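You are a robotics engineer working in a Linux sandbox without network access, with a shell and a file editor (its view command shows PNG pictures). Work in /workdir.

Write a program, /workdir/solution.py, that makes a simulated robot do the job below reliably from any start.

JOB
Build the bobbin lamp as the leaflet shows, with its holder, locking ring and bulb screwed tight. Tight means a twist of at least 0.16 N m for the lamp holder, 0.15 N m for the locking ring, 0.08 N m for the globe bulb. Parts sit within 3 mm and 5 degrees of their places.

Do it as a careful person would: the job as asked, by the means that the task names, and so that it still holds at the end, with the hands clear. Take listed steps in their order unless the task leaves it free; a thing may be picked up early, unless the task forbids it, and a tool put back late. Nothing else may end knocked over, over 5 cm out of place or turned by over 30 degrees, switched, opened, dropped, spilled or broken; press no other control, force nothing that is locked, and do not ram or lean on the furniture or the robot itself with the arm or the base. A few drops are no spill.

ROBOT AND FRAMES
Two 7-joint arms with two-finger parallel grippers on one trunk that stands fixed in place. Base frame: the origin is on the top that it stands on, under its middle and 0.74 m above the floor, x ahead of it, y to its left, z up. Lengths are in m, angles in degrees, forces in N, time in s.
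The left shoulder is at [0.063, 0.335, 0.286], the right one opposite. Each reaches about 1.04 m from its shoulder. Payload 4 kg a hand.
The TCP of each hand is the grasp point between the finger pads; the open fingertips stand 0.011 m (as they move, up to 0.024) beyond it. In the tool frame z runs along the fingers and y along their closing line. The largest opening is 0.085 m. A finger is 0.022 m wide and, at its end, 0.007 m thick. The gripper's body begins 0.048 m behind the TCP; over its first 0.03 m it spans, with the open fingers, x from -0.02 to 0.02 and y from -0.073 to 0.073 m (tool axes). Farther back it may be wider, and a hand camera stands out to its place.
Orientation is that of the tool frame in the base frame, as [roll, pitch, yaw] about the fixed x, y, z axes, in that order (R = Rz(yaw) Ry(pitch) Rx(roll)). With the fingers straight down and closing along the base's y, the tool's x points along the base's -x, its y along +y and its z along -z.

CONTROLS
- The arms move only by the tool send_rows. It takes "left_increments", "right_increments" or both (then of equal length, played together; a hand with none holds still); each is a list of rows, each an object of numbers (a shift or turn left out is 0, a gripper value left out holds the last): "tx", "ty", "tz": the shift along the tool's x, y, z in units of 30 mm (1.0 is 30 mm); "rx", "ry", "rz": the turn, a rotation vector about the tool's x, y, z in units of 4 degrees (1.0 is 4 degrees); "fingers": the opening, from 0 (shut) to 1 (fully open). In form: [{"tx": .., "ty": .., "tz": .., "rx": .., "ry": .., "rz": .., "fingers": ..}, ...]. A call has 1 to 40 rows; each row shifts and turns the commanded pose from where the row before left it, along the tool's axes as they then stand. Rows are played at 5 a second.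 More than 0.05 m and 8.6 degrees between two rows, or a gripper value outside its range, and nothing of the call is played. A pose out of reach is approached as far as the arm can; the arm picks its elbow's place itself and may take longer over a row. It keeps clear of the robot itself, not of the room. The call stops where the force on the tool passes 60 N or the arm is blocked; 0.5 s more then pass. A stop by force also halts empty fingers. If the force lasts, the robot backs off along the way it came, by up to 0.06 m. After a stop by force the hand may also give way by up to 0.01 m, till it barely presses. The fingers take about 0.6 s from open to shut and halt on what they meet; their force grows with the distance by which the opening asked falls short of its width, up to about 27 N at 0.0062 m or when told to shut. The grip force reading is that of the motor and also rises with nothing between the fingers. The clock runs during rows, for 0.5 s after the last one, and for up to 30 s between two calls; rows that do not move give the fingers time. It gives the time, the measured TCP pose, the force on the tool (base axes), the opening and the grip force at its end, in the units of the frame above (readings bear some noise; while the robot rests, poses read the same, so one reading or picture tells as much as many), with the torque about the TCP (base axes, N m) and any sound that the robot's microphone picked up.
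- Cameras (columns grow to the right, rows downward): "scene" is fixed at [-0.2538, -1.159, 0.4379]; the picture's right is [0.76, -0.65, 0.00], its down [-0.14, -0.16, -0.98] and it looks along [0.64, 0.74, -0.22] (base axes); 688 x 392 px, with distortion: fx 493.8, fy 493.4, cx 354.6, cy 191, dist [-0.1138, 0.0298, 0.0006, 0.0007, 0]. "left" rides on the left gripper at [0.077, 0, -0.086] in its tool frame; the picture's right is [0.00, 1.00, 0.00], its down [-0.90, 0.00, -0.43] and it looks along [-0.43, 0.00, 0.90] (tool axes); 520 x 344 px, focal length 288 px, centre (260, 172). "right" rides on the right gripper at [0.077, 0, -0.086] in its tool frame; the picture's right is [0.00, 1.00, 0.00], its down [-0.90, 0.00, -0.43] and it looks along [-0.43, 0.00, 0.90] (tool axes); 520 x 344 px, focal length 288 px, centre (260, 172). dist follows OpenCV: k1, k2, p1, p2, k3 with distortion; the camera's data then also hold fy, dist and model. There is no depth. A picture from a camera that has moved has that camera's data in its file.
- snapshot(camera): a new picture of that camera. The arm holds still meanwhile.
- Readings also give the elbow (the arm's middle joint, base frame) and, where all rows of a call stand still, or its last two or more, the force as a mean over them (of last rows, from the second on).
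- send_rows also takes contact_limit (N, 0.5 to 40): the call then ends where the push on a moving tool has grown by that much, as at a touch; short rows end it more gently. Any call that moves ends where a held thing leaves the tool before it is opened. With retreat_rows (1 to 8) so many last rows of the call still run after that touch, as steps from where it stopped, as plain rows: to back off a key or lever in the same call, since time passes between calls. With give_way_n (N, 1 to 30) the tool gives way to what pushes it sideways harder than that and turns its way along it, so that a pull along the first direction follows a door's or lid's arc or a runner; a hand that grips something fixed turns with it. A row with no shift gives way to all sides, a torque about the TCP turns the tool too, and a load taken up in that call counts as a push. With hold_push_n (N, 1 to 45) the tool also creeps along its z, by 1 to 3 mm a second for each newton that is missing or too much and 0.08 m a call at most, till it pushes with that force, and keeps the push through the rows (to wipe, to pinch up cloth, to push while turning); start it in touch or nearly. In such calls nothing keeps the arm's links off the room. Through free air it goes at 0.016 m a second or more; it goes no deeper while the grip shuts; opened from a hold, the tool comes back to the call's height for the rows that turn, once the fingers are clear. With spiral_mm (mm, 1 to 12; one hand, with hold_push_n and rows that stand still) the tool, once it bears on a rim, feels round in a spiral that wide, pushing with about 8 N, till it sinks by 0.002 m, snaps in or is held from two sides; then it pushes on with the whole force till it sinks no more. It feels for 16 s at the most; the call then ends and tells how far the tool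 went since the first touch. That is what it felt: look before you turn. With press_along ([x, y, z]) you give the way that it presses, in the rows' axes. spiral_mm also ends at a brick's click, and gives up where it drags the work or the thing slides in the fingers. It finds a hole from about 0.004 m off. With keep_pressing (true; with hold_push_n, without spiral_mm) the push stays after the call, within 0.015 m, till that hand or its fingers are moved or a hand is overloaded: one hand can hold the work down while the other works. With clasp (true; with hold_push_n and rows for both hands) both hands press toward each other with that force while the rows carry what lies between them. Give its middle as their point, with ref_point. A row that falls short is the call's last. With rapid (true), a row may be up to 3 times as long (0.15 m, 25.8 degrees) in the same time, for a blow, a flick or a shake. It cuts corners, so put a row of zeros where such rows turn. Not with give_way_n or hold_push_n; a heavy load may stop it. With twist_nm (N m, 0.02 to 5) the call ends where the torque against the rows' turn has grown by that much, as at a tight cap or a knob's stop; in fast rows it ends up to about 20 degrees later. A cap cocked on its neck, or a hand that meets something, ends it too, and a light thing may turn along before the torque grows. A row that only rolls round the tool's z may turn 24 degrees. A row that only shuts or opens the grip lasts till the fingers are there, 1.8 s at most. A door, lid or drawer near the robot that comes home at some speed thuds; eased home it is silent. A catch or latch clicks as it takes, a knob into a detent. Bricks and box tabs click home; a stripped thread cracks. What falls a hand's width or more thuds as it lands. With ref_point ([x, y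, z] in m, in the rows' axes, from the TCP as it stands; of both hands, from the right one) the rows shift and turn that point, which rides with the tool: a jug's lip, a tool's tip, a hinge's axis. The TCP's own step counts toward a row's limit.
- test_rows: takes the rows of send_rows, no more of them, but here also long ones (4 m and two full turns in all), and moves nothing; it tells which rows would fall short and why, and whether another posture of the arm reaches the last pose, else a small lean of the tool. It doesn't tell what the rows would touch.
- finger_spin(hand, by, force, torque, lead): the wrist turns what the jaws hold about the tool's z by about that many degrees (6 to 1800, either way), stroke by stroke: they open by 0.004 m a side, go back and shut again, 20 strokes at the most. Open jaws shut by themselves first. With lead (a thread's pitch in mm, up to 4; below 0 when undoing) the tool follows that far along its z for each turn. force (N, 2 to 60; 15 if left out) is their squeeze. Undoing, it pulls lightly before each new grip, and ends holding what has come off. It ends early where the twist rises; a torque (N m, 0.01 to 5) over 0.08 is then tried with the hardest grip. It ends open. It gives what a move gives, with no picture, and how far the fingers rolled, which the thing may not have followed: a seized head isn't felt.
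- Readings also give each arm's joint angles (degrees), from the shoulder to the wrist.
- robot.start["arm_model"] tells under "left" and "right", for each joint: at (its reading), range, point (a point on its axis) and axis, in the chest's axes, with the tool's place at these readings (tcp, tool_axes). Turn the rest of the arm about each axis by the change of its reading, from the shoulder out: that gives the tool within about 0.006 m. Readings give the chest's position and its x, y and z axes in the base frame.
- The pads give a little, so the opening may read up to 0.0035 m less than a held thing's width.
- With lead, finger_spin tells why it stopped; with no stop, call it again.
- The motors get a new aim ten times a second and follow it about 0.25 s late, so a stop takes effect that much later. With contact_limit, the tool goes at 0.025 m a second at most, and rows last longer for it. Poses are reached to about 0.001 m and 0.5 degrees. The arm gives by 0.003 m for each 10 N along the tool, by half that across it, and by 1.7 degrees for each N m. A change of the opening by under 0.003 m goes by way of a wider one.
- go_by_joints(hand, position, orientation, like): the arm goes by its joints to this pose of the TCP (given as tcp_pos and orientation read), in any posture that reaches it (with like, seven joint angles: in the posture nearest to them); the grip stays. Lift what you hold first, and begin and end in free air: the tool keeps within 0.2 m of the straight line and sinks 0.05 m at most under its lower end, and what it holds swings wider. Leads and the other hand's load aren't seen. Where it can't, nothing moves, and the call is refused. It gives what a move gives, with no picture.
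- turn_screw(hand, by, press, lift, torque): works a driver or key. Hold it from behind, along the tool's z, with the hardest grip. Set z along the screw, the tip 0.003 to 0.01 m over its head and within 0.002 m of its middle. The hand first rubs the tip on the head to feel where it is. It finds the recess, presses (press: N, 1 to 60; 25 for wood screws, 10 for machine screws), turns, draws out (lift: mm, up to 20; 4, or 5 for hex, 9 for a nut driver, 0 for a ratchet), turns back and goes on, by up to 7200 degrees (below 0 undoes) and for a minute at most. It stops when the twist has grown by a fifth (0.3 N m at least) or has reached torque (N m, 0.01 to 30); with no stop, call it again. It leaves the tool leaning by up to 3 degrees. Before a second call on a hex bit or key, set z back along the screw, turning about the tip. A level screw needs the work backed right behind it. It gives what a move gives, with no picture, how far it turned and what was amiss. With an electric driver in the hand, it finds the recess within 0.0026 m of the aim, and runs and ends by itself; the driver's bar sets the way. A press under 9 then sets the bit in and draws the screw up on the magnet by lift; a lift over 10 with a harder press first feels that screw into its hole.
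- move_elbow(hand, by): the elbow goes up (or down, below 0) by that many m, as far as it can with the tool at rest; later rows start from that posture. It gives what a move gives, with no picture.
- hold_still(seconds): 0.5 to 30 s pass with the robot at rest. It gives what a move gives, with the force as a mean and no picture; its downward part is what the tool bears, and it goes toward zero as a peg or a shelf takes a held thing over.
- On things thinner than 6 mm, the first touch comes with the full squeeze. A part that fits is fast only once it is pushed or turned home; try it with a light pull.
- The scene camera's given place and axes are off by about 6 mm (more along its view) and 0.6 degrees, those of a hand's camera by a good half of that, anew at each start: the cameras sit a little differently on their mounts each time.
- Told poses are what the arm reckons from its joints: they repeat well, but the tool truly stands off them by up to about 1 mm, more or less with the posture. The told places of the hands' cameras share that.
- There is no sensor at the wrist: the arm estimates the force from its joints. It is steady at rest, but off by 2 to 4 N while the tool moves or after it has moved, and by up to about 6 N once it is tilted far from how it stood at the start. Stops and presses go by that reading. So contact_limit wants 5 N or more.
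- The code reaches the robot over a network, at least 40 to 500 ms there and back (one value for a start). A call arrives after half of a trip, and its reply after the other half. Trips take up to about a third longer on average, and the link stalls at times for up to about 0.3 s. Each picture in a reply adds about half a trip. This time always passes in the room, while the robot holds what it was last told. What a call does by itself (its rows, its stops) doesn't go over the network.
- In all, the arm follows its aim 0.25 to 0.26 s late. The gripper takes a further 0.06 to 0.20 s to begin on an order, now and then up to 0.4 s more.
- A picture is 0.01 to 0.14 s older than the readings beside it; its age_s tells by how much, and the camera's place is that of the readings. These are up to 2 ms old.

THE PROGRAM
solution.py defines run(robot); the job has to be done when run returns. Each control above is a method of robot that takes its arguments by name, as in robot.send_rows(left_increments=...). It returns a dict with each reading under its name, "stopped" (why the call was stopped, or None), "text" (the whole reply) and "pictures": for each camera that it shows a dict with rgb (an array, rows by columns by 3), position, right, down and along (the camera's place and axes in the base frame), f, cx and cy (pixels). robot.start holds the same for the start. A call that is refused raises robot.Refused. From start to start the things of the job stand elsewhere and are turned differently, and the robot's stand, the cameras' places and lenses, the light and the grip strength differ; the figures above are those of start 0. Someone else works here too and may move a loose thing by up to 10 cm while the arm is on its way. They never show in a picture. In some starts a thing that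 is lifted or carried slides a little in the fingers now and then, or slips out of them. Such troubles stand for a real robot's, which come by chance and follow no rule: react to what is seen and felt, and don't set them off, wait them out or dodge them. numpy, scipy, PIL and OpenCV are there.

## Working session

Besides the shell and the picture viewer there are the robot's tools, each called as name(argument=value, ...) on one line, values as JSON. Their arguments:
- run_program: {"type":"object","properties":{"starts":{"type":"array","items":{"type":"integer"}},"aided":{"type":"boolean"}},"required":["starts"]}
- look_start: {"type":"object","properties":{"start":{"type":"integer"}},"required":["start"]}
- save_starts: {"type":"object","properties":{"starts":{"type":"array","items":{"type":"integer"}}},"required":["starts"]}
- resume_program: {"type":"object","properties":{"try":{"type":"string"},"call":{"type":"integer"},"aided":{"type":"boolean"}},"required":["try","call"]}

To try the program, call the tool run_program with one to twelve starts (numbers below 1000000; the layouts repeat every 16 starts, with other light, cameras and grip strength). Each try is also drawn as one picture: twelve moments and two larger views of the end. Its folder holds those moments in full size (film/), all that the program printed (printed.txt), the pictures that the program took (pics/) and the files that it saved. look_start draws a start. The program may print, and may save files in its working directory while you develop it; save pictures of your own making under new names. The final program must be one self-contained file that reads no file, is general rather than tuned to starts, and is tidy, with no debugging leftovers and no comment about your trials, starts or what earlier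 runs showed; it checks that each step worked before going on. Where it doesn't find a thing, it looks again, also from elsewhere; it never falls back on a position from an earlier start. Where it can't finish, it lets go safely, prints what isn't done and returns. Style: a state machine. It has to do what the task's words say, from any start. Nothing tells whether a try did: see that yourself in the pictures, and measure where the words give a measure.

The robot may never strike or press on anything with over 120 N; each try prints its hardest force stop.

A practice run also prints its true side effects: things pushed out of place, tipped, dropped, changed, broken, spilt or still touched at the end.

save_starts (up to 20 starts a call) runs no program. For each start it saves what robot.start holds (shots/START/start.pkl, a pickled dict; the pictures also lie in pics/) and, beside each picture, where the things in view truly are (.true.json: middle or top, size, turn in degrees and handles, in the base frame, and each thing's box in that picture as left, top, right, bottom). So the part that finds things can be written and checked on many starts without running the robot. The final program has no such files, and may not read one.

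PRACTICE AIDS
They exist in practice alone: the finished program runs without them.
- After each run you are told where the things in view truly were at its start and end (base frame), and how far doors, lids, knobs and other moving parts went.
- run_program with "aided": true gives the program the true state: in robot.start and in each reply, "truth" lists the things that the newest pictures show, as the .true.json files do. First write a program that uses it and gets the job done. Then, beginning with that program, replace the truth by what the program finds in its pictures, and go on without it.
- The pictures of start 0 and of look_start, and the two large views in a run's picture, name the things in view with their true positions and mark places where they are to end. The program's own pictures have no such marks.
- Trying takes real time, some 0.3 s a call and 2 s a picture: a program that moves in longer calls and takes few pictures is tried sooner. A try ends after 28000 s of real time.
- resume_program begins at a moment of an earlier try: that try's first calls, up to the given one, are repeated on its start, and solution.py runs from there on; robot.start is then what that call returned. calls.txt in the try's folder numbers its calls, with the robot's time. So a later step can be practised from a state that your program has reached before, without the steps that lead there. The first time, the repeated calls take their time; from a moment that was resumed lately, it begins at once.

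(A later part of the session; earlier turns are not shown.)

View /workdir/pics/a.png

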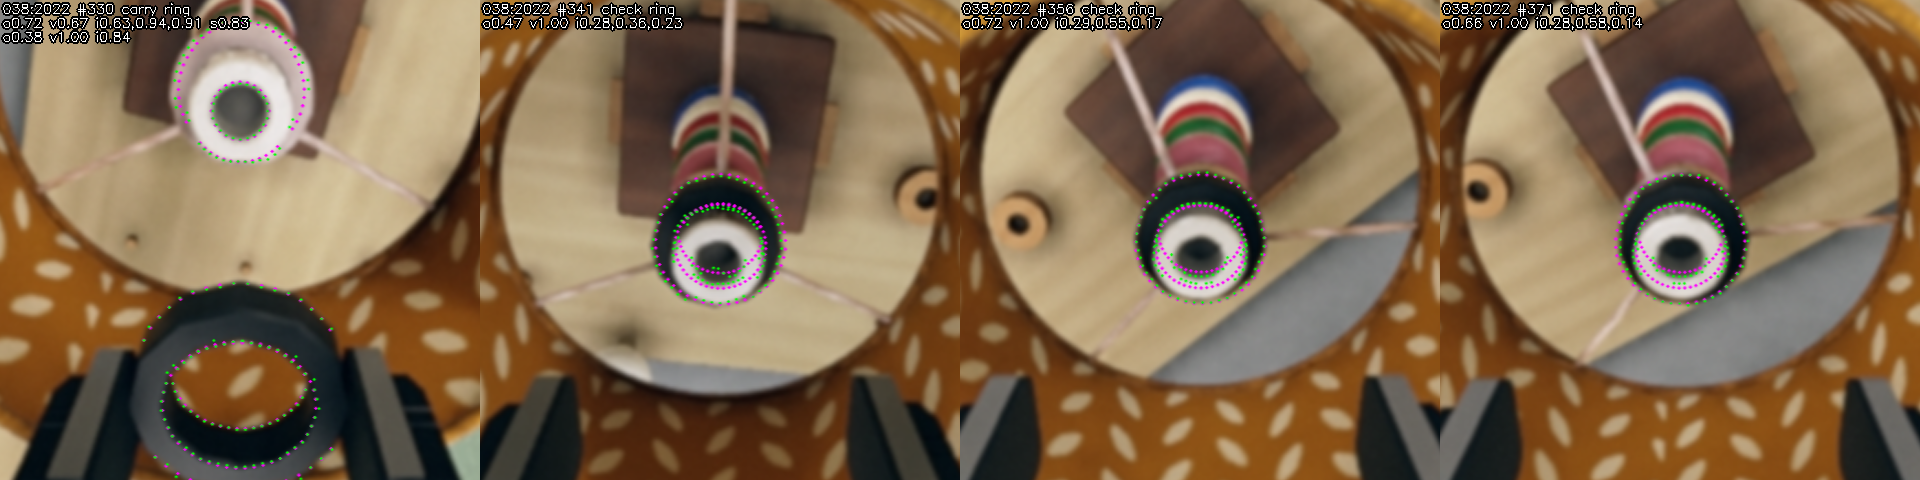

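```bash
cd /workdir && ls dev dev/src && wc -l dev/src/*.py && cat dev/src/i_job.py
```

```text
dev:
base0.py
base1.py
build.sh
cstat.py
data.py
dbg.sh
debug.py
drops.py
ed.py
exp_top.py
inject.py
ins.py
lamp.py
lamp_025.py
lamp_026.py
lamp_032.py
lamp_pre_tidy.py
last.py
mkres.py
mont.py
odd.py
pics.py
proto.py
src
t1.py
t10.py
t11.py
t12.py
t13.py
t14.py
t15.py
t16.py
t17.py
t18.py
t19.py
t2.py
t20.py
t21.py
t22.py
t23.py
t24.py
t25.py
t26.py
t27.py
t28.py
t29.py
t3.py
t30.py
t31.py
t32.py
t33.py
t34.py
t35.py
t4.py
t5.py
t6.py
t7.py
t8.py
t9.py
tl.py
vw.py
x1.py

dev/src:
a_core.py
b1_kit.py
b2_hand.py
c_view.py
d_bench.py
e_scene.py
f_parts.py
g_arm.py
h_plan.py
i_job.py
   92 dev/src/a_core.py
   55 dev/src/b1_kit.py
   21 dev/src/b2_hand.py
  176 dev/src/c_view.py
  120 dev/src/d_bench.py
  106 dev/src/e_scene.py
  305 dev/src/f_parts.py
  126 dev/src/g_arm.py
  252 dev/src/h_plan.py
  582 dev/src/i_job.py
 1835 total


# ---------------------------------------------------------------- the job

@dataclass
class Thread:
    pitch: float     # mm
    turns: float
    torque: float    # N m
    force: float     # N


@dataclass
class Step:
    """A step of the leaflet: the part, the height at which it ends, what it goes on, and its thread."""
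    name: str
    kind: str
    seat: float
    post: str = "rod"
    thread: Thread = None

    @property
    def rest(self):
        """The height at which the part comes to rest before it is screwed."""
        return self.seat + (self.thread.pitch * MM * self.thread.turns if self.thread else 0)


STEPS = [Step("blue bobbin", "blue", 0.050), Step("first spacer", "spacer", 0.064),
         Step("cream bobbin", "cream", 0.078), Step("second spacer", "spacer", 0.092),
         Step("red bobbin", "red", 0.106), Step("third spacer", "spacer", 0.120),
         Step("green bobbin", "green", 0.134), Step("fourth spacer", "spacer", 0.148),
         Step("pink bobbin", "pink", 0.162), Step("neck collar", "collar", 0.178),
         Step("lamp holder", "holder", 0.214, "rod", Thread(1.0, 3.0, 0.28, 20)),
         Step("shade", "shade", 0.241, "holder"),
         Step("locking ring", "ring", 0.226, "holder", Thread(3.0, 2.0, 0.26, 20)),
         Step("globe bulb", "bulb", 0.278, "holder", Thread(2.8, 1.9, 0.16, 15))]


def eye_pose(eye, heading, tilt):
    axes = facing(heading, tilt)
    return Pose(np.array(eye) - axes @ CAMERA_AT, axes)


OVERVIEW = [eye_pose((0.42, -0.17, 0.43), 180, 0), eye_pose((0.56, -0.15, 0.45), 180, -15),
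            eye_pose((0.73, -0.17, 0.43), 180, -35), eye_pose((0.58, -0.22, 0.46), 110, -30)]
SECOND_OVERVIEW = [eye_pose((0.66, -0.28, 0.47), 230, -25), eye_pose((0.5, -0.1, 0.5), 200, -20),
                   eye_pose((0.36, -0.25, 0.48), 130, -15)]
HALF_HIDDEN = 0.0013  # a part between the fingers is this much nearer to the camera than its fit says
LONGEST_SLIDE = 0.088  # down the rod, once a part is let go
# The way of the shade's hub onto the holder: mm across, mm above the holder's top, and degrees of tilt.
HOOK = [(-7, 9, 10), (-7, 4, 10), (-7, -2, 10), (3, -2.5, 10), (3, -3, 6), (3, -4, 2), (2, -4.5, 0)]
MOST_TRIES, MOST_STATES = 10, 120


class State(Enum):
    """The states of the job; each is done by the method of its name, which returns the next."""
    MAKE_ROOM, SURVEY, CHOOSE, SEARCH, APPROACH, CLOSE_IN, GRASP, CARRY, INSERT, SCREW, CHECK = range(11)
    UNBLOCK, SET_DOWN, RECOVER, LEAVE, GIVE_UP, END = range(11, 17)


class Job:
    def __init__(self, robot):
        self.robot = robot
        self.arm, self.other_arm = Arm(robot, "right"), Arm(robot, "left")
        self.mount = np.zeros(6)
        self.gains = self.bench = self.stock = None
        self.todo, self.lamp, self.shunned = list(STEPS), [], []
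        self.target = self.plan = self.load = None
        self.tries = self.states = self.misfits = 0
        self.tight = False
        self.trouble = None

    def run(self):
        state = State.MAKE_ROOM
        while state is not State.END:
            try:
                self.states += 1
                if self.states == MOST_STATES:
                    raise Stuck("it makes no headway")
                state = getattr(self, state.name.lower())()
            except Slipped:
                state = State.RECOVER
            except (Stuck, self.robot.Refused) as trouble:
                state = State.END if self.trouble else State.GIVE_UP
                self.trouble = self.trouble or str(trouble)
        if self.todo:
            print(f"Stopped, as {self.trouble}. Not done: {', '.join(step.name for step in self.todo)}.")
        else:
            print("The lamp is built.")

    # ------------------------------------------------------------ helpers

    @property
    def step(self):
        return self.todo[0]

    @property
    def post(self):
        return next(part for part in self.lamp if part.kind == self.step.post)

    @property
    def entry(self):
        """The height at which the part meets the top of its post."""
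        lead = HUB_BOTTOM if self.step.kind == "shade" else SHAPES[self.step.kind].bottom
        return self.post.pose.place[2] + self.post.shape.top - lead

    @property
    def lamp_top(self):
        return max(part.pose.place[2] + part.shape.top for part in self.lamp)

    @property
    def held(self):
        """The held part's pose in the base frame."""
        return self.arm.pose * self.load.pose

    def on_post(self, height):
        return np.r_[self.post.pose.place[:2], height]

    def wanted(self):
        """How many parts of each kind should still lie about."""
        return Counter(step.kind for step in self.todo) - Counter([self.load.kind] if self.load else [])

    def loose(self):
        return [part for kind, count in self.wanted().items() for part in self.stock.likeliest(kind, count)]

    def candidates(self):
        """The loose parts for the step at hand; none unless those for the later steps are there as well."""
        count = self.wanted()[self.step.kind]
        known = [part for part in self.stock.likeliest(self.step.kind, count) if part.score > Stock.FAIR]
        return known if len(known) == count else []

    def room(self, without=()):
        in_the_way = [part for part in self.loose() if not any(map(part.same, without))]
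        return Room(self.bench, in_the_way, self.lamp, self.shunned)

    def failed(self, what):
        print(f"{self.step.name if self.todo else 'leaving'}: {what}")
        self.tries += 1
        if self.tries > MOST_TRIES and not self.trouble:
            raise Stuck(f"the {self.step.name} went wrong too often")

    def look(self):
        view = self.arm.look()
        if self.gains is not None:
            self.gains = view.balance(self.gains)
        view.remount(self.mount, 3)
        return view

    def look_round(self):
        """Takes a picture into the stock. Returns the parts that it shows."""
        return self.stock.update(self.look(), self.wanted(), self.lamp)

    def target_stayed(self, leeway):
        """Looks for the target and takes the nearest such part for it. Tells whether it lies as it did."""
        before = self.target
        alike = [part for part in self.look_round() if part.kind == before.kind]
        self.target = min(alike, key=before.distance, default=before)
        return self.target is not before and self.target.distance(before) < leeway and (
            before.kind == "bulb" or angle(self.target.pose.z, before.pose.z) < 15)

    def travel(self, goal, opening=None):
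        """Goes to a pose over all that is in the way. Tells whether it got there."""
        arm = self.arm
        for _ in range(2):
            arm.raise_elbow()
            arm.follow(route(arm.aim, goal, self.room(), max(arm.opening, opening or 0), self.load), opening=opening)
            if np.linalg.norm(arm.pose.place - goal.place) < 0.005 and turn_between(arm.pose, goal) < 3:
                return True
            self.rise(0.04)
        self.shunned.append(goal)
        self.failed("the arm does not get through")
        return False

    def rise(self, height):
        self.arm.follow([reachable(bearing(self.arm.aim.shifted(height * UP)))], step=0.02)

    def hand_for(self, axes, place):
        """The hand's pose with these axes that brings the held part to a place."""
        return Pose(place - axes @ self.load.pose.place, axes)

    def bring(self, *heights, **options):
        """Moves the held part along the axis of its post through these heights."""
        self.arm.follow([self.arm.aim.shifted(self.on_post(height) - self.held.place) for height in heights], **options)

    def hook_on(self, axes):
        """Tips the shade toward the hand, hooks the low edge of its hub's hole on the holder and rights it there."""
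        inward = unit(self.load.pose.place[1] * axes[:, 1] * [1, 1, 0])
        hub = self.load.pose.of([0, 0, HUB_BOTTOM])
        poses = []
        for across, height, tilt in HOOK:
            tipped = turn(np.radians(tilt) * np.cross(inward, UP)) @ axes
            place = self.on_post(self.entry + HUB_BOTTOM + height * MM) + across * MM * inward
            poses.append(Pose(place - tipped @ hub, tipped))
        self.arm.follow(poses[:2])
        self.arm.follow(poses[2:], step=0.0015)

    def comes_off(self, height):
        """Draws the held part up off its post with no more than a light pull. Tells whether it came."""
        arm, start = self.arm, self.arm.aim
        arm.follow([start.shifted(0.005 * UP)])
        for _ in range(2):
            if arm.follow([start.shifted(height * UP)], step=0.004, contact_limit=9):
                break
        return arm.pose.place[2] > start.place[2] + 0.008

    def let_go(self):
        """Opens the fingers. Returns the part as it was held."""
        part, self.load = replace(self.load, pose=self.held), None
        self.arm.open(self.plan.hold.grip.opening)
        return part

    def placing_on_post(self, hold, room):
        step = next(step for step in self.todo if step.kind == hold.part.kind)
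        slides_down = step.post == "rod" and not step.thread
        return plan_placing(hold, Pose(self.on_post(step.rest)), self.lamp_top + 0.02 - hold.part.shape.bottom, room,
                            min(self.entry - step.rest - 0.008, LONGEST_SLIDE) if slides_down else 0.0)

    def plan_to_take(self, part, most_turn=360, without=None):
        """The best grasp of a part, above all one in which it can go on its post; None where none is free."""
        room = self.room([part, without])

        def later(hold):
            placing = self.placing_on_post(hold, room)
            return placing.cost if placing else 14

        return plan_grasp(part, room, 0 if self.step.thread else -20, later, self.arm.aim, most_turn)

    def back_off(self):
        """Gives up a grasp and goes back along its lane."""
        self.shunned.append(self.plan.lane[0])
        self.arm.follow(self.plan.lane[1 if self.arm.pose.place[2] < self.plan.lane[1].place[2] else 2:])

    def free_spots(self, room, extent):
        """Free spots on the board for a part of this extent, well spread, the handiest first."""
        footprint = np.vstack([circle(extent * share) for share in (0, 0.5, 1)])
        grid = [self.bench.board.of([x / 50, y / 50, 0]) for x, y in product(range(-15, 17), range(-5, 6))]
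        grid.sort(key=lambda spot: np.linalg.norm(spot - self.arm.aim.place) + 2 * abs(spot[0] - self.post.middle[0]))
        spots = []
        for spot in grid:
            if (np.linalg.norm((spot - self.post.middle)[:2]) > 0.14 + extent
                    and room.wide.floor.at(spot + footprint).max() < BOARD_SIZE[2] + MM
                    and all(np.linalg.norm(spot - other) > 0.05 for other in spots)):
                spots.append(spot)
        return spots

    def lane_to_free_spot(self):
        """The hand's poses that lower the held part to where it can best be taken anew, or None."""
        room, load = self.room(), self.load
        spots = self.free_spots(room, max(load.shape.radius, -load.shape.bottom))
        as_it_lay, lanes = self.plan.lane[0].axes @ load.pose.axes, []
        for drop, axes, spot in product((0.002, 0.008), (np.eye(3), as_it_lay), spots):
            spot = np.r_[spot[:2], self.bench.resting(load.kind, Pose(spot, axes))]
            placing = plan_placing(Hold(load, self.plan.hold.grip), Pose(spot, axes), spot[2] + 0.08, room, drop)
            if placing:
                lanes.append([self.hand_for(placing.axes, spot + height * UP) for height in (0.08, 0.03, -0.002)])
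                anew = self.plan_to_take(Part(load.kind, Pose(spot, placing.axes @ load.pose.axes)))
                if anew and self.placing_on_post(anew.hold, room):
                    return lanes[-1]
        return lanes[0] if lanes else None

    def fit_load(self, view):
        """Finds how the part sits in the fingers. Tells whether the picture bears that out."""
        best = fit_held(view, self.load.kind, self.load.pose)
        if best.score < 0.75:
            rivals = [fit_held(view, best.kind, self.load.pose.nudged(slide)) for slide in SLIDES]
            rival = max(rivals, key=lambda part: part.score)
            best = rival if rival.score > 1.3 * best.score else best
        if best.score > 0.3:
            self.load = best
        return best.score > 0.3

    def fit_post(self, view):
        """Finds where plinth and post stand now, as the plinth has a little play."""
        if self.load.kind != "shade":
            view.paint(view.free, (view.hand * self.load.pose).of(self.load.shape.skin), 0, 2)
        at_foot = copy(view)
        at_foot.free = view.free.copy()
        for part in self.lamp:
            view.paint(at_foot.free, part.pose.of(part.shape.skin), 0, 3)
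        plinth, post = self.bench.plinth, self.post
        for reach in (4, 3, 2, 2):
            shift = plinth.place - self.bench.plinth.place
            outer, inner = part_edges(view, post.kind, post.pose.shifted(shift), reach)
            found = [plinth_edges(at_foot, plinth, reach)] + outer + inner

            def moved(step):
                return plinth.nudged(np.array([step[0], step[1], 0, 0, 0, step[2]]))

            def misses(step):
                return np.concatenate([edges.misses(view.project((moved(step) * plinth.inverse()).of(edges.points)))
                                       for edges in found])

            weights = np.concatenate([edges.weights for edges in found])
            plinth = moved(robust_step(misses, weights, 3, 0.6 * reach,
                                       lambda step: np.r_[(shift[:2] + step[:2]) / 0.0003, step[2] / 0.01]))
        shift = plinth.place - self.bench.plinth.place
        self.lamp = [replace(part, pose=part.pose.shifted(shift)) for part in self.lamp]
        self.bench.plinth = plinth

    # ------------------------------------------------------------ states

    def make_room(self):
        """Takes the left arm out of the way and lifts the right one."""
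        left, right = self.other_arm, self.arm
        left.follow([LEFT_REST])
        if np.linalg.norm(left.pose.place - LEFT_REST.place) > 0.03:
            raise Stuck("the left arm does not get out of the way")
        right.follow([right.aim.shifted(max(0.0, 0.35 - right.aim.place[2]) * UP)])
        if not (right.go_by_joints(OVERVIEW[0]) or right.follow([OVERVIEW[0]])):
            raise Stuck("the right arm does not get over the bench")
        return State.SURVEY

    def views_from(self, poses):
        views = []
        for pose in poses:
            stations = np.linspace(bearing(self.arm.aim), bearing(pose), 5)[1:]
            self.arm.follow([reachable(station) for station in stations])
            views.append(self.look())
            views[-1].remount(self.mount, 12)
        return views

    def survey(self):
        """Finds board, plinth and leaflet, learns from them how the camera sits, and takes stock of the parts."""
        views = []
        for poses in (OVERVIEW, SECOND_OVERVIEW):
            views += self.views_from(poses)
            board, self.gains = find_board(views)
            plinth = board and rectangle(views, "walnut", PLINTH_TOP, (PLINTH_WIDTH, PLINTH_WIDTH))
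            if plinth:
                over_rod = plinth.of([0, 0, ROD_TOP + 0.05])
                views += self.views_from([Pose(over_rod, facing(heading)) for heading in (100, 200, 300)])
                self.mount, board, plinth, share = calibrate(views, board, plinth)
                if share > 0.6:
                    break
                self.arm.follow([self.arm.aim.shifted(0.1 * UP)])
        else:
            raise Stuck("the board and the plinth were not found")
        for view in views:
            view.remount(self.mount, 3)
        self.bench = Bench(board, plinth, find_leaflet(views))
        self.stock, self.lamp = Stock(self.bench), [Part("rod", Pose(plinth.of([0, 0, ROD_TOP])))]
        for view in views:
            self.stock.update(view, self.wanted(), self.lamp)
        return State.CHOOSE

    def choose(self):
        """Picks the part for the step at hand."""
        if not self.todo:
            return State.LEAVE
        if not self.candidates():
            return State.SEARCH
        self.target = min(self.candidates(), key=self.post.distance)
        return State.APPROACH

    def lookouts(self):
        """Poses to search from: where the part was last, over the bench, and at the lamp's foot from all sides."""
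        room = self.room()
        if self.target:
            yield vantage(self.target.middle * [1, 1, 0], 0.36, room, FULL_OPENING)
        yield from OVERVIEW + SECOND_OVERVIEW
        for heading in range(0, 360, 45):
            yield vantage(self.on_post(0.03), 0.34, room, FULL_OPENING, [heading], (50, 40, 60))
        for x, y in product((0.25, 0.5, 0.75, 1.0), (-0.3, 0.0)):
            yield vantage(np.array([x, y, 0.0]), 0.32, room, FULL_OPENING)

    def search(self):
        for pose in filter(None, self.lookouts()):
            self.travel(pose, FULL_OPENING)
            self.look_round()
            if self.candidates():
                return State.CHOOSE
        raise Stuck(f"the {self.step.name} is nowhere to be seen")

    def approach(self):
        """Goes over the part and looks whether it still lies there."""
        self.plan = self.plan_to_take(self.target)
        if not self.plan:
            return State.UNBLOCK
        if not self.travel(self.plan.lane[-1], self.plan.hold.grip.opening):
            return State.APPROACH
        before = self.target
        if self.target_stayed(0.008):
            return State.CLOSE_IN
        if self.target is before:
            self.stock.forget(before)
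            return State.SEARCH
        return State.APPROACH

    def unblock(self):
        """Takes a close look from a new side at a part with no free grasp, and turns to a neighbour that blocks it."""
        self.failed("there is no free grasp")
        lookout = vantage(self.target.middle, 0.2, self.room(), FULL_OPENING)
        if lookout and self.travel(lookout, FULL_OPENING):
            self.shunned.append(lookout)
            if not self.target_stayed(0.005) or self.plan_to_take(self.target):
                return State.CHOOSE
        for other in sorted(self.loose(), key=self.target.spacing):
            near = self.target.spacing(other) < other.shape.radius + 0.1 and not self.target.same(other)
            if near and self.plan_to_take(self.target, without=other) and self.plan_to_take(other):
                self.target = other
                return State.APPROACH
        self.stock.forget(self.target)
        return State.SEARCH

    def close_in(self):
        """Comes down to the part, with another look on the way, till the fingers are round it."""
        plan = self.plan_to_take(self.target, most_turn=25)
        if not plan:
            return State.APPROACH
        self.plan = plan
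        there = self.arm.follow(plan.lane[:1:-1], opening=plan.hold.grip.opening) and self.target_stayed(0.005)
        plan = there and self.plan_to_take(self.target, most_turn=15)
        if plan:
            self.plan = plan
            self.arm.follow(plan.lane[2::-1], step=0.005, opening=plan.hold.grip.opening, contact_limit=8)
            if np.linalg.norm(self.arm.pose.place - plan.lane[0].place) < 0.003:
                return State.GRASP
            self.failed("the fingers met something on the way down")
        self.back_off()
        return State.APPROACH

    def grasp(self):
        """Shuts the fingers on the part, if it is still between them, and lifts it."""
        grip, planned, kind = self.plan.hold.grip, self.plan.hold.part.pose, self.target.kind
        view = self.look()
        seen = refit(view, self.bench, self.target)
        if seen.distance(self.target) > 0.005 or confirm(view, kind, seen.pose) < 0.25:
            self.back_off()
            return State.APPROACH
        self.arm.shut()
        if not 0.9 * grip.width - 0.003 < self.arm.opening < grip.width + 0.004:
            self.failed("the grip missed")
            self.arm.open(grip.opening)
            self.back_off()
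            return State.APPROACH
        held = view.hand.inverse() * seen.pose
        axis = unit(held.z * [1, 0, 1]) if kind != "bulb" else planned.z
        self.load = Part(kind, Pose(np.array([held.place[0], planned.place[1], held.place[2]]), swing(UP, axis)))
        self.arm.holding, self.misfits = True, 0
        self.stock.forget(self.target)
        self.arm.follow(self.plan.lane[1:2], step=0.006)
        self.arm.follow(self.plan.lane[2:], step=0.025)
        return State.CARRY if kind == self.step.kind else State.SET_DOWN

    def carry(self):
        """Brings the part beside the top of its post, where one picture shows both."""
        placing = self.placing_on_post(Hold(self.load, self.plan.hold.grip), self.room())
        if not placing:
            return State.SET_DOWN
        aside = -unit(placing.axes[:, 0] * [1, 1, 0]) * min(self.load.shape.radius + 0.018, 0.045)
        post_top = self.post.pose.place[2] + self.post.shape.top
        height = max(post_top + 0.02, self.lamp_top + 0.012) - self.load.shape.bottom
        if not self.travel(self.hand_for(placing.axes, self.on_post(height) + aside)):
            self.shunned.append(self.hand_for(placing.axes, self.on_post(height)))
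            return State.CARRY
        view, before = self.look(), self.load
        if not self.fit_load(view):
            self.failed("it does not show in the fingers as it should")
            return State.SET_DOWN
        self.fit_post(view)
        nearer = HALF_HIDDEN * unit(view.camera.place - self.held.place) * [1, 1, 0]
        self.load = replace(self.load, pose=self.load.pose.shifted(nearer @ view.hand.axes))
        return State.CARRY if angle(self.load.pose.z, before.pose.z) > 10 else State.INSERT

    def insert(self):
        """Lowers the part over its post, feeling for a touch, and lets go once it is well on."""
        step, arm, entry = self.step, self.arm, self.entry
        start = self.held.place[2]
        axes = swing(self.held.z, UP) @ arm.aim.axes
        drop = shortfall(self.hand_for(axes, self.on_post(step.rest)), self.plan.hold.grip, self.room())
        low = step.rest + (-0.001 if step.thread else drop + 0.0005)
        caught = max(entry - 0.007, low + 0.003)
        arm.follow([self.hand_for(axes, self.on_post(height)) for height in (start, entry + 0.009)], step=0.02)
        if step.kind == "shade":
            self.hook_on(axes)
            self.bring(entry - 0.011, step=0.002, contact_limit=6)
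            self.fit_load(self.look())
        else:
            self.bring(entry + 0.003)
            self.bring(entry + 0.002, max(low, entry - 0.005), step=0.001, contact_limit=6)
            if self.held.place[2] > entry - 0.003:
                arm.feel_in(8)
        for _ in range(2):
            if low + 0.002 < self.held.place[2] < entry - 0.003:
                arm.follow([arm.aim.shifted((low - self.held.place[2]) * UP)], step=0.004, contact_limit=7)
        if self.held.place[2] > caught and self.comes_off(start + 0.01 - min(entry, self.held.place[2])):
            self.shunned.append(arm.aim)
            self.failed("it does not go on")
            self.misfits += 1
            return State.CARRY if self.misfits < 2 else State.SET_DOWN
        self.let_go()
        return State.SCREW if step.thread else State.CHECK

    def screw(self):
        """Turns the part home with the hand upright, till the torque holds without further turning."""
        step, arm, thread, grip = self.step, self.arm, self.step.thread, GRIPS[self.step.kind][0]
        needed, rolled = 360 * thread.turns, 0.0

        def upright(height):
            across = arm.aim.axes[:, 1]
            place = self.on_post(height + grip.height - grip.depths[0] + fingertip(grip.width))
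            return Pose(place, facing(np.degrees(np.arctan2(-across[0], across[1]))))

        if np.linalg.norm(arm.aim.place - upright(step.rest).place) > 0.04:
            if not self.travel(Pose(upright(step.rest + 0.08).place, OVERVIEW[0].axes), grip.opening):
                return State.SCREW
        elif angle(arm.aim.z, -UP) > 5:
            arm.follow([arm.aim.shifted(-0.025 * arm.aim.z), upright(step.rest + 0.025)], step=0.01)
        for _ in range(6):
            height = max(step.seat, step.rest - rolled / 360 * thread.pitch * MM)
            arm.follow([upright(height)], step=0.005, opening=grip.opening)
            turned, resists = arm.spin(max(needed - rolled, 0) + 120, thread.force, thread.torque, thread.pitch)
            rolled += turned
            if resists and turned < 15:
                self.tight = rolled > 0.6 * needed
                if not self.tight:
                    self.failed("it jams before it is home")
                    arm.spin(-rolled - 90, thread.force, 2 * thread.torque, -thread.pitch)
                    arm.open(grip.opening)
                return State.CHECK
        self.failed("it does not get tight")
        return State.CHECK

    def check(self):
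        """Draws the hand up and looks whether the part sits in its place."""
        step, arm = self.step, self.arm
        unscrewed = step.thread and not self.tight
        seat = Pose(self.on_post(step.rest if unscrewed else step.seat))
        top = max(self.lamp_top, seat.place[2] + SHAPES[step.kind].top)
        arm.follow([arm.aim.shifted(max(0.01, top + 0.045 - arm.aim.place[2]) * UP)], step=0.025)
        for headings in (None, (210, 180), (120, 150), (280, 250)):
            if headings:
                lookout = vantage(seat.place, 0.24, self.room(), FULL_OPENING, headings, (65, 55))
                self.travel(lookout or OVERVIEW[1], FULL_OPENING)
            if sits_at(self.look(), step.kind, seat):
                break
        else:
            self.failed("it does not sit in its place")
            self.target, self.tight = Part(step.kind, seat), False
            return State.SEARCH
        if unscrewed:
            return State.SCREW
        self.lamp.append(Part(step.kind, seat))
        self.todo.pop(0)
        self.target, self.tight, self.shunned, self.tries, self.states = None, False, [], 0, 0
        return State.CHOOSE

    def set_down(self):
        """Stands the held part on a free spot of the board, or else where it was, to be taken anew."""
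        lane = self.lane_to_free_spot()
        if not lane:
            self.shunned.append(self.plan.lane[0])
            lane = self.plan.lane[::-1]
        if not self.travel(lane[0]):
            return State.SET_DOWN
        self.arm.follow(lane[1:], step=0.004, contact_limit=6)
        self.target = self.let_go()
        self.arm.follow(lane[-2::-1], step=0.02)
        return State.SEARCH

    def recover(self):
        """Sees where a part that slipped has got to."""
        self.target = self.let_go()
        self.failed("it slipped out of the fingers")
        if self.target.kind == self.step.kind and self.target.spacing(self.post) < 0.012:
            return State.CHECK
        self.rise(0.04)
        return State.SEARCH

    def leave(self):
        self.travel(RIGHT_REST, FULL_OPENING)
        return State.END

    def give_up(self):
        for _ in range(3):
            if self.load:
                self.set_down()
        return State.LEAVE if self.bench else State.END


def run(robot):
    Job(robot).run()
```

```bash
cd /workdir && cat dev/src/a_core.py dev/src/b1_kit.py dev/src/b2_hand.py dev/src/g_arm.py
```

```text
"""Builds the bobbin lamp with the right arm, guided by the camera on its hand."""
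import re
from collections import Counter
from contextlib import suppress
from copy import copy
from dataclasses import dataclass, field, replace
from enum import Enum
from functools import lru_cache
from itertools import product

import cv2
import numpy as np
from scipy.spatial.transform import Rotation

MM = 0.001
UP = np.array([0.0, 0.0, 1.0])


# ---------------------------------------------------------------- geometry

def unit(vector):
    return np.asarray(vector, float) / np.linalg.norm(vector)


def wrap(degrees):
    return (degrees + 180) % 360 - 180


def angle(a, b):
    return np.degrees(np.arccos(np.clip(unit(a) @ unit(b), -1, 1)))


def turn(vector):
    """The matrix of a rotation vector in radians."""
    return cv2.Rodrigues(np.asarray(vector, float))[0]


def about_y(degrees):
    return turn([0, np.radians(degrees), 0])


def about_z(degrees):
    return turn([0, 0, np.radians(degrees)])


def swing(a, b):
    """The smallest rotation that takes direction a to direction b."""
    pivot = np.cross(a, b)
    if np.linalg.norm(pivot) < 1e-9:
        pivot = np.cross(a, [0.6, 0.8, 0])
    return turn(unit(pivot) * np.radians(angle(a, b)))


def circle(radius, z=0.0, count=48):
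    phi = np.arange(count) * 2 * np.pi / count
    return np.column_stack([radius * np.cos(phi), radius * np.sin(phi), np.full(count, z)])


def box_corners(low, high):
    return np.stack(np.meshgrid(*zip(low, high)), -1).reshape(-1, 3).astype(float)


@dataclass
class Pose:
    """A place and the three axes (as columns) of a frame."""
    place: np.ndarray
    axes: np.ndarray = field(default_factory=lambda: np.eye(3))

    @property
    def z(self):
        return self.axes[:, 2]

    def of(self, points):
        return np.asarray(points) @ self.axes.T + self.place

    def inverse(self):
        return Pose(-self.place @ self.axes, self.axes.T)

    def __mul__(self, other):
        return Pose(self.of(other.place), self.axes @ other.axes)

    def shifted(self, shift):
        return Pose(self.place + shift, self.axes)

    def nudged(self, step):
        """Shifted by step[:3] and turned about its own place by step[3:]."""
        return Pose(self.place + step[:3], turn(step[3:]) @ self.axes)


def turn_between(a, b):
    """The angle between two poses, in degrees."""
    return np.degrees(np.arccos(np.clip((np.sum(a.axes * b.axes) - 1) / 2, -1, 1)))


# ---------------------------------------------------------------- the kit

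class Shape:
    """A solid of revolution about z.

    Its pieces are convex: a tone and corners (radius, z) in mm. Its bores are (radius, z, facing):
    the rim of a narrow hole in the end that faces up (1) or down (-1). A window is the radius of a
    hole that is wide enough to look through.
    """

    def __init__(self, pieces, bores=(), window=0):
        self.tones = [tone for tone, _ in pieces]
        self.pieces = [np.vstack([circle(r * MM, z * MM) for r, z in corners]) for _, corners in pieces]
        self.bores = [(r * MM, z * MM, facing) for r, z, facing in bores]
        self.window = window * MM
        self.skin = np.vstack(self.pieces)
        self.radius = self.skin[:, 0].max()
        self.bottom, self.top = self.skin[:, 2].min(), self.skin[:, 2].max()
        main = np.vstack([piece for piece, tone in zip(self.pieces, self.tones) if tone == self.tones[0]])
        self.middle = UP * (main[:, 2].min() + main[:, 2].max()) / 2


def washer(tone, upper_corners, bore, window=0):
    top = max(z for _, z in upper_corners)
    corners = upper_corners + [(r, -z) for r, z in upper_corners]
    return Shape([(tone, corners)], [(bore, top, 1), (bore, -top, -1)], window)


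def bobbin(tone, radius):
    return washer(tone, [(radius, 3.3), (radius - 2.8, 7.7), (radius - 7.5, 10)], 5.9)


GLOBE = [(22.5 * np.cos(a), 22.5 * np.sin(a)) for a in np.radians(np.arange(-30, 90, 10))]
SHAPES = {
    "blue": bobbin("blue", 27),
    "cream": bobbin("cream", 25),
    "red": bobbin("red", 23),
    "green": bobbin("green", 21),
    "pink": bobbin("pink", 19),
    "spacer": washer("brass", [(14, 3.2), (13.2, 4)], 5.7, window=5.6),
    "collar": washer("black", [(11, 5.2), (10.2, 6)], 5.7),
    "ring": washer("black", [(21, 5), (20, 6)], 14.6, window=14.3),
    "holder": Shape([("white", [(14, 3), (14, 28), (13, 29)]), ("white", [(11, -16), (19, -12), (19, 3)]),
                     ("brass", [(10, -29), (11, -28), (11, -16)])], [(7.6, 29, 1), (5.5, -29, -1)]),
    "bulb": Shape([("white", GLOBE + [(7.2, -33.5)]), (None, [(7, -33.5), (7, -51), (5.5, -52.5)])]),
    "shade": Shape([("orange", [(85, -50.5), (85, 50.5)])], window=83),
    "rod": Shape([("brass", [(5, -20), (5, -1), (4, 0)]), (None, [(5, -154), (5, -20)])]),
}
BULB_LYING = 73  # degrees from upright
HUB_RADII, HUB_BOTTOM, HUB_TOP = (0.021, 0.015), -0.024, -0.021
BOARD_SIZE = np.array([0.8, 0.3, 0.012])
PLINTH_WIDTH, PLINTH_TOP = 0.12, 0.040
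ROD_RADIUS, ROD_TOP = 0.005, 0.194


# ---------------------------------------------------------------- the hand

FULL_OPENING = 0.085
CAMERA_AT = np.array([0.077, 0.0, -0.087])


def fingertip(opening):
    """How far the fingertips stand beyond the TCP."""
    return np.sqrt(0.0571 ** 2 - (min(opening, FULL_OPENING) / 2 - 0.0049) ** 2) - 0.032


def finger_blocks(opening):
    """The fingers and their links as convex blocks: (half width along x, corners in y and z)."""
    y, tip = opening / 2, fingertip(opening)
    pad = [(y, tip), (y + 0.007, tip), (y + 0.014, tip - 0.034), (y + 0.014, tip - 0.04), (y, tip - 0.04)]
    links = [(y + 0.002, tip - 0.041), (y + 0.014, tip - 0.036), (y + 0.031, tip - 0.048),
             (0.073, -0.072), (0.073, -0.095), (0.0, -0.095), (0.0, -0.066)]
    return [(half, np.array(corners) * [side, 1])
            for side in (1, -1) for half, corners in ((0.011, pad), (0.02, links))]


# ---------------------------------------------------------------- the arm

SHOULDER = np.array([0.06, -0.33, 0.2858])
UPPER_ARM, FOREARM, WRIST_TO_TCP = 0.4207, 0.3143, 0.3095
DOWN = np.diag([-1.0, 1.0, -1.0])


def facing(heading, tilt=0.0):
    """The axes of a hand that points down with its camera looking along the heading, its fingers tilted that way."""
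    return about_z(heading) @ about_y(-tilt) @ DOWN


LEFT_REST = Pose(np.array([0.45, 0.23, 0.47]), facing(15))
RIGHT_REST = Pose(np.array([0.40, -0.36, 0.38]), facing(180))


def posture(pose):
    """The right arm's joint angles for a pose, with the elbow at its highest, and the places of elbow and wrist."""
    wrist = pose.place - WRIST_TO_TCP * pose.z
    reach = wrist - SHOULDER
    bend = np.arccos(np.clip((reach @ reach - UPPER_ARM ** 2 - FOREARM ** 2) / (2 * UPPER_ARM * FOREARM), -1, 1))
    yaw = np.degrees(np.arctan2(reach[1], reach[0]))
    pitch = angle(reach, UP) - np.degrees(np.arctan2(FOREARM * np.sin(bend), UPPER_ARM + FOREARM * np.cos(bend)))
    upper_arm = about_z(yaw) @ about_y(pitch)
    rest = (upper_arm @ turn([0, bend, 0])).T @ pose.axes
    twist, roll = -np.arctan2(rest[1, 2], rest[0, 2]), np.arctan2(rest[2, 1], rest[2, 0])
    flex = np.arccos(np.clip(rest[2, 2], -1, 1))
    return np.r_[yaw, pitch, 0, np.degrees([bend, twist, flex, roll])], SHOULDER + UPPER_ARM * upper_arm[:, 2], wrist


def strain(pose):
    """How awkward a pose is for the right arm; infinite where it is out of reach or too near the left hand."""
    (_, _, _, bend, twist, flex, roll), _, wrist = posture(pose)
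    apart = np.hypot(np.linalg.norm((wrist - LEFT_REST.place)[:2]), max(0.0, LEFT_REST.place[2] - wrist[2]))
    if not (14 < bend < 141 and 15 < flex < 112 and abs(twist) < 100 and abs(roll) < 150 and apart > 0.135):
        return np.inf
    near_limits = max(0, 28 - bend, bend - 132) + max(0, 30 - flex, flex - 102)
    return (roll / 110) ** 2 + (twist / 70) ** 2 + near_limits / 12 + max(0, 0.18 - apart) / 0.03


class Slipped(Exception):
    """The held part has left the fingers."""


class Stuck(Exception):
    """A step cannot be done."""


class Arm:
    """One arm. Its moves start from its aim: the place that it reads, with the axes that it was last told."""

    def __init__(self, robot, side):
        self.robot, self.side = robot, side
        self.holding = False
        self.read(robot.start)
        self.mount = self.pose.inverse() * told_pose(robot.start["pictures"][side])

    def read(self, reply, told=None):
        axes = Rotation.from_euler("xyz", reply[self.side + "_orientation"], degrees=True).as_matrix()
        self.pose = Pose(np.array(reply[self.side + "_tcp_pos"], float), axes)
        self.aim = Pose(self.pose.place, told.axes) if told and turn_between(told, self.pose) < 1 else self.pose
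        self.opening = reply[self.side + "_gripper_width"]
        self.joints = reply[self.side + "_joint angles"]
        self.stopped, self.text = reply.get("stopped"), reply.get("text", "")

    def look(self):
        picture = self.robot.snapshot(camera=self.side)["pictures"][self.side]
        return View(picture, told_pose(picture) * self.mount.inverse(), self.opening)

    def send(self, rows, aim, **options):
        """Plays rows that end at this aim. Tells whether they were played out."""
        self.read(self.robot.send_rows(**{self.side + "_increments": rows}, **options), aim)
        if self.holding and ("left the tool" in self.text or self.opening < 0.0015):
            self.holding = False
            raise Slipped
        return not self.stopped and "out of reach" not in self.text

    def follow(self, poses, step=0.035, opening=None, **options):
        """Goes through these poses along straight lines. Tells whether it got to the last one."""
        rows, aims = [], [self.aim]
        for goal in poses:
            start = aims[-1]
            shift, swivel = goal.place - start.place, Rotation.from_matrix(start.axes.T @ goal.axes).as_rotvec()
            count = int(max(np.linalg.norm(shift) / step, np.degrees(np.linalg.norm(swivel)) / 7)) + 1
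            for share in np.arange(1, count + 1) / count:
                numbers = np.r_[shift @ aims[-1].axes / 0.03, np.degrees(swivel) / 4] / count
                rows.append(dict(zip(("tx", "ty", "tz", "rx", "ry", "rz"), numbers.tolist())))
                aims.append(Pose(start.place + share * shift, start.axes @ turn(share * swivel)))
        if opening is not None:
            rows[0]["fingers"] = min(1.0, float(opening) / FULL_OPENING)
        return all(self.send(rows[k:k + 40], aims[min(k + 40, len(rows))], **options) for k in range(0, len(rows), 40))

    def open(self, opening):
        self.holding = False
        self.send([{"fingers": min(1.0, float(opening) / FULL_OPENING)}], self.aim)

    def shut(self):
        self.send([{"fingers": 0.0}], self.aim)

    def go_by_joints(self, pose):
        """Goes to a pose in free air with the elbow up. Tells whether it could."""
        try:
            self.read(self.robot.go_by_joints(
                hand=self.side, position=pose.place.tolist(), like=posture(pose)[0].tolist(),
                orientation=Rotation.from_matrix(pose.axes).as_euler("xyz", degrees=True).tolist()), pose)
        except self.robot.Refused:
            return False
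        return not self.stopped

    def raise_elbow(self):
        if abs(self.joints[2]) > 32:
            with suppress(self.robot.Refused):
                self.read(self.robot.move_elbow(hand=self.side, by=0.15))

    def feel_in(self, force):
        """Pushes down and feels round for the hole."""
        self.send([{"tz": 0.0}] * 3, None, hold_push_n=force, spiral_mm=4, press_along=(-UP @ self.aim.axes).tolist())

    def spin(self, degrees, force, torque, pitch):
        """Turns what is between the fingers. Tells how far they rolled and whether the torque was reached."""
        self.holding = False
        self.read(self.robot.finger_spin(hand=self.side, by=float(degrees), force=force, torque=torque, lead=pitch))
        rolled = re.search(r"rolled: *(-?[\d.]+)", self.text)
        return abs(float(rolled.group(1))) if rolled else 0.0, "rose to the torque" in self.text
```

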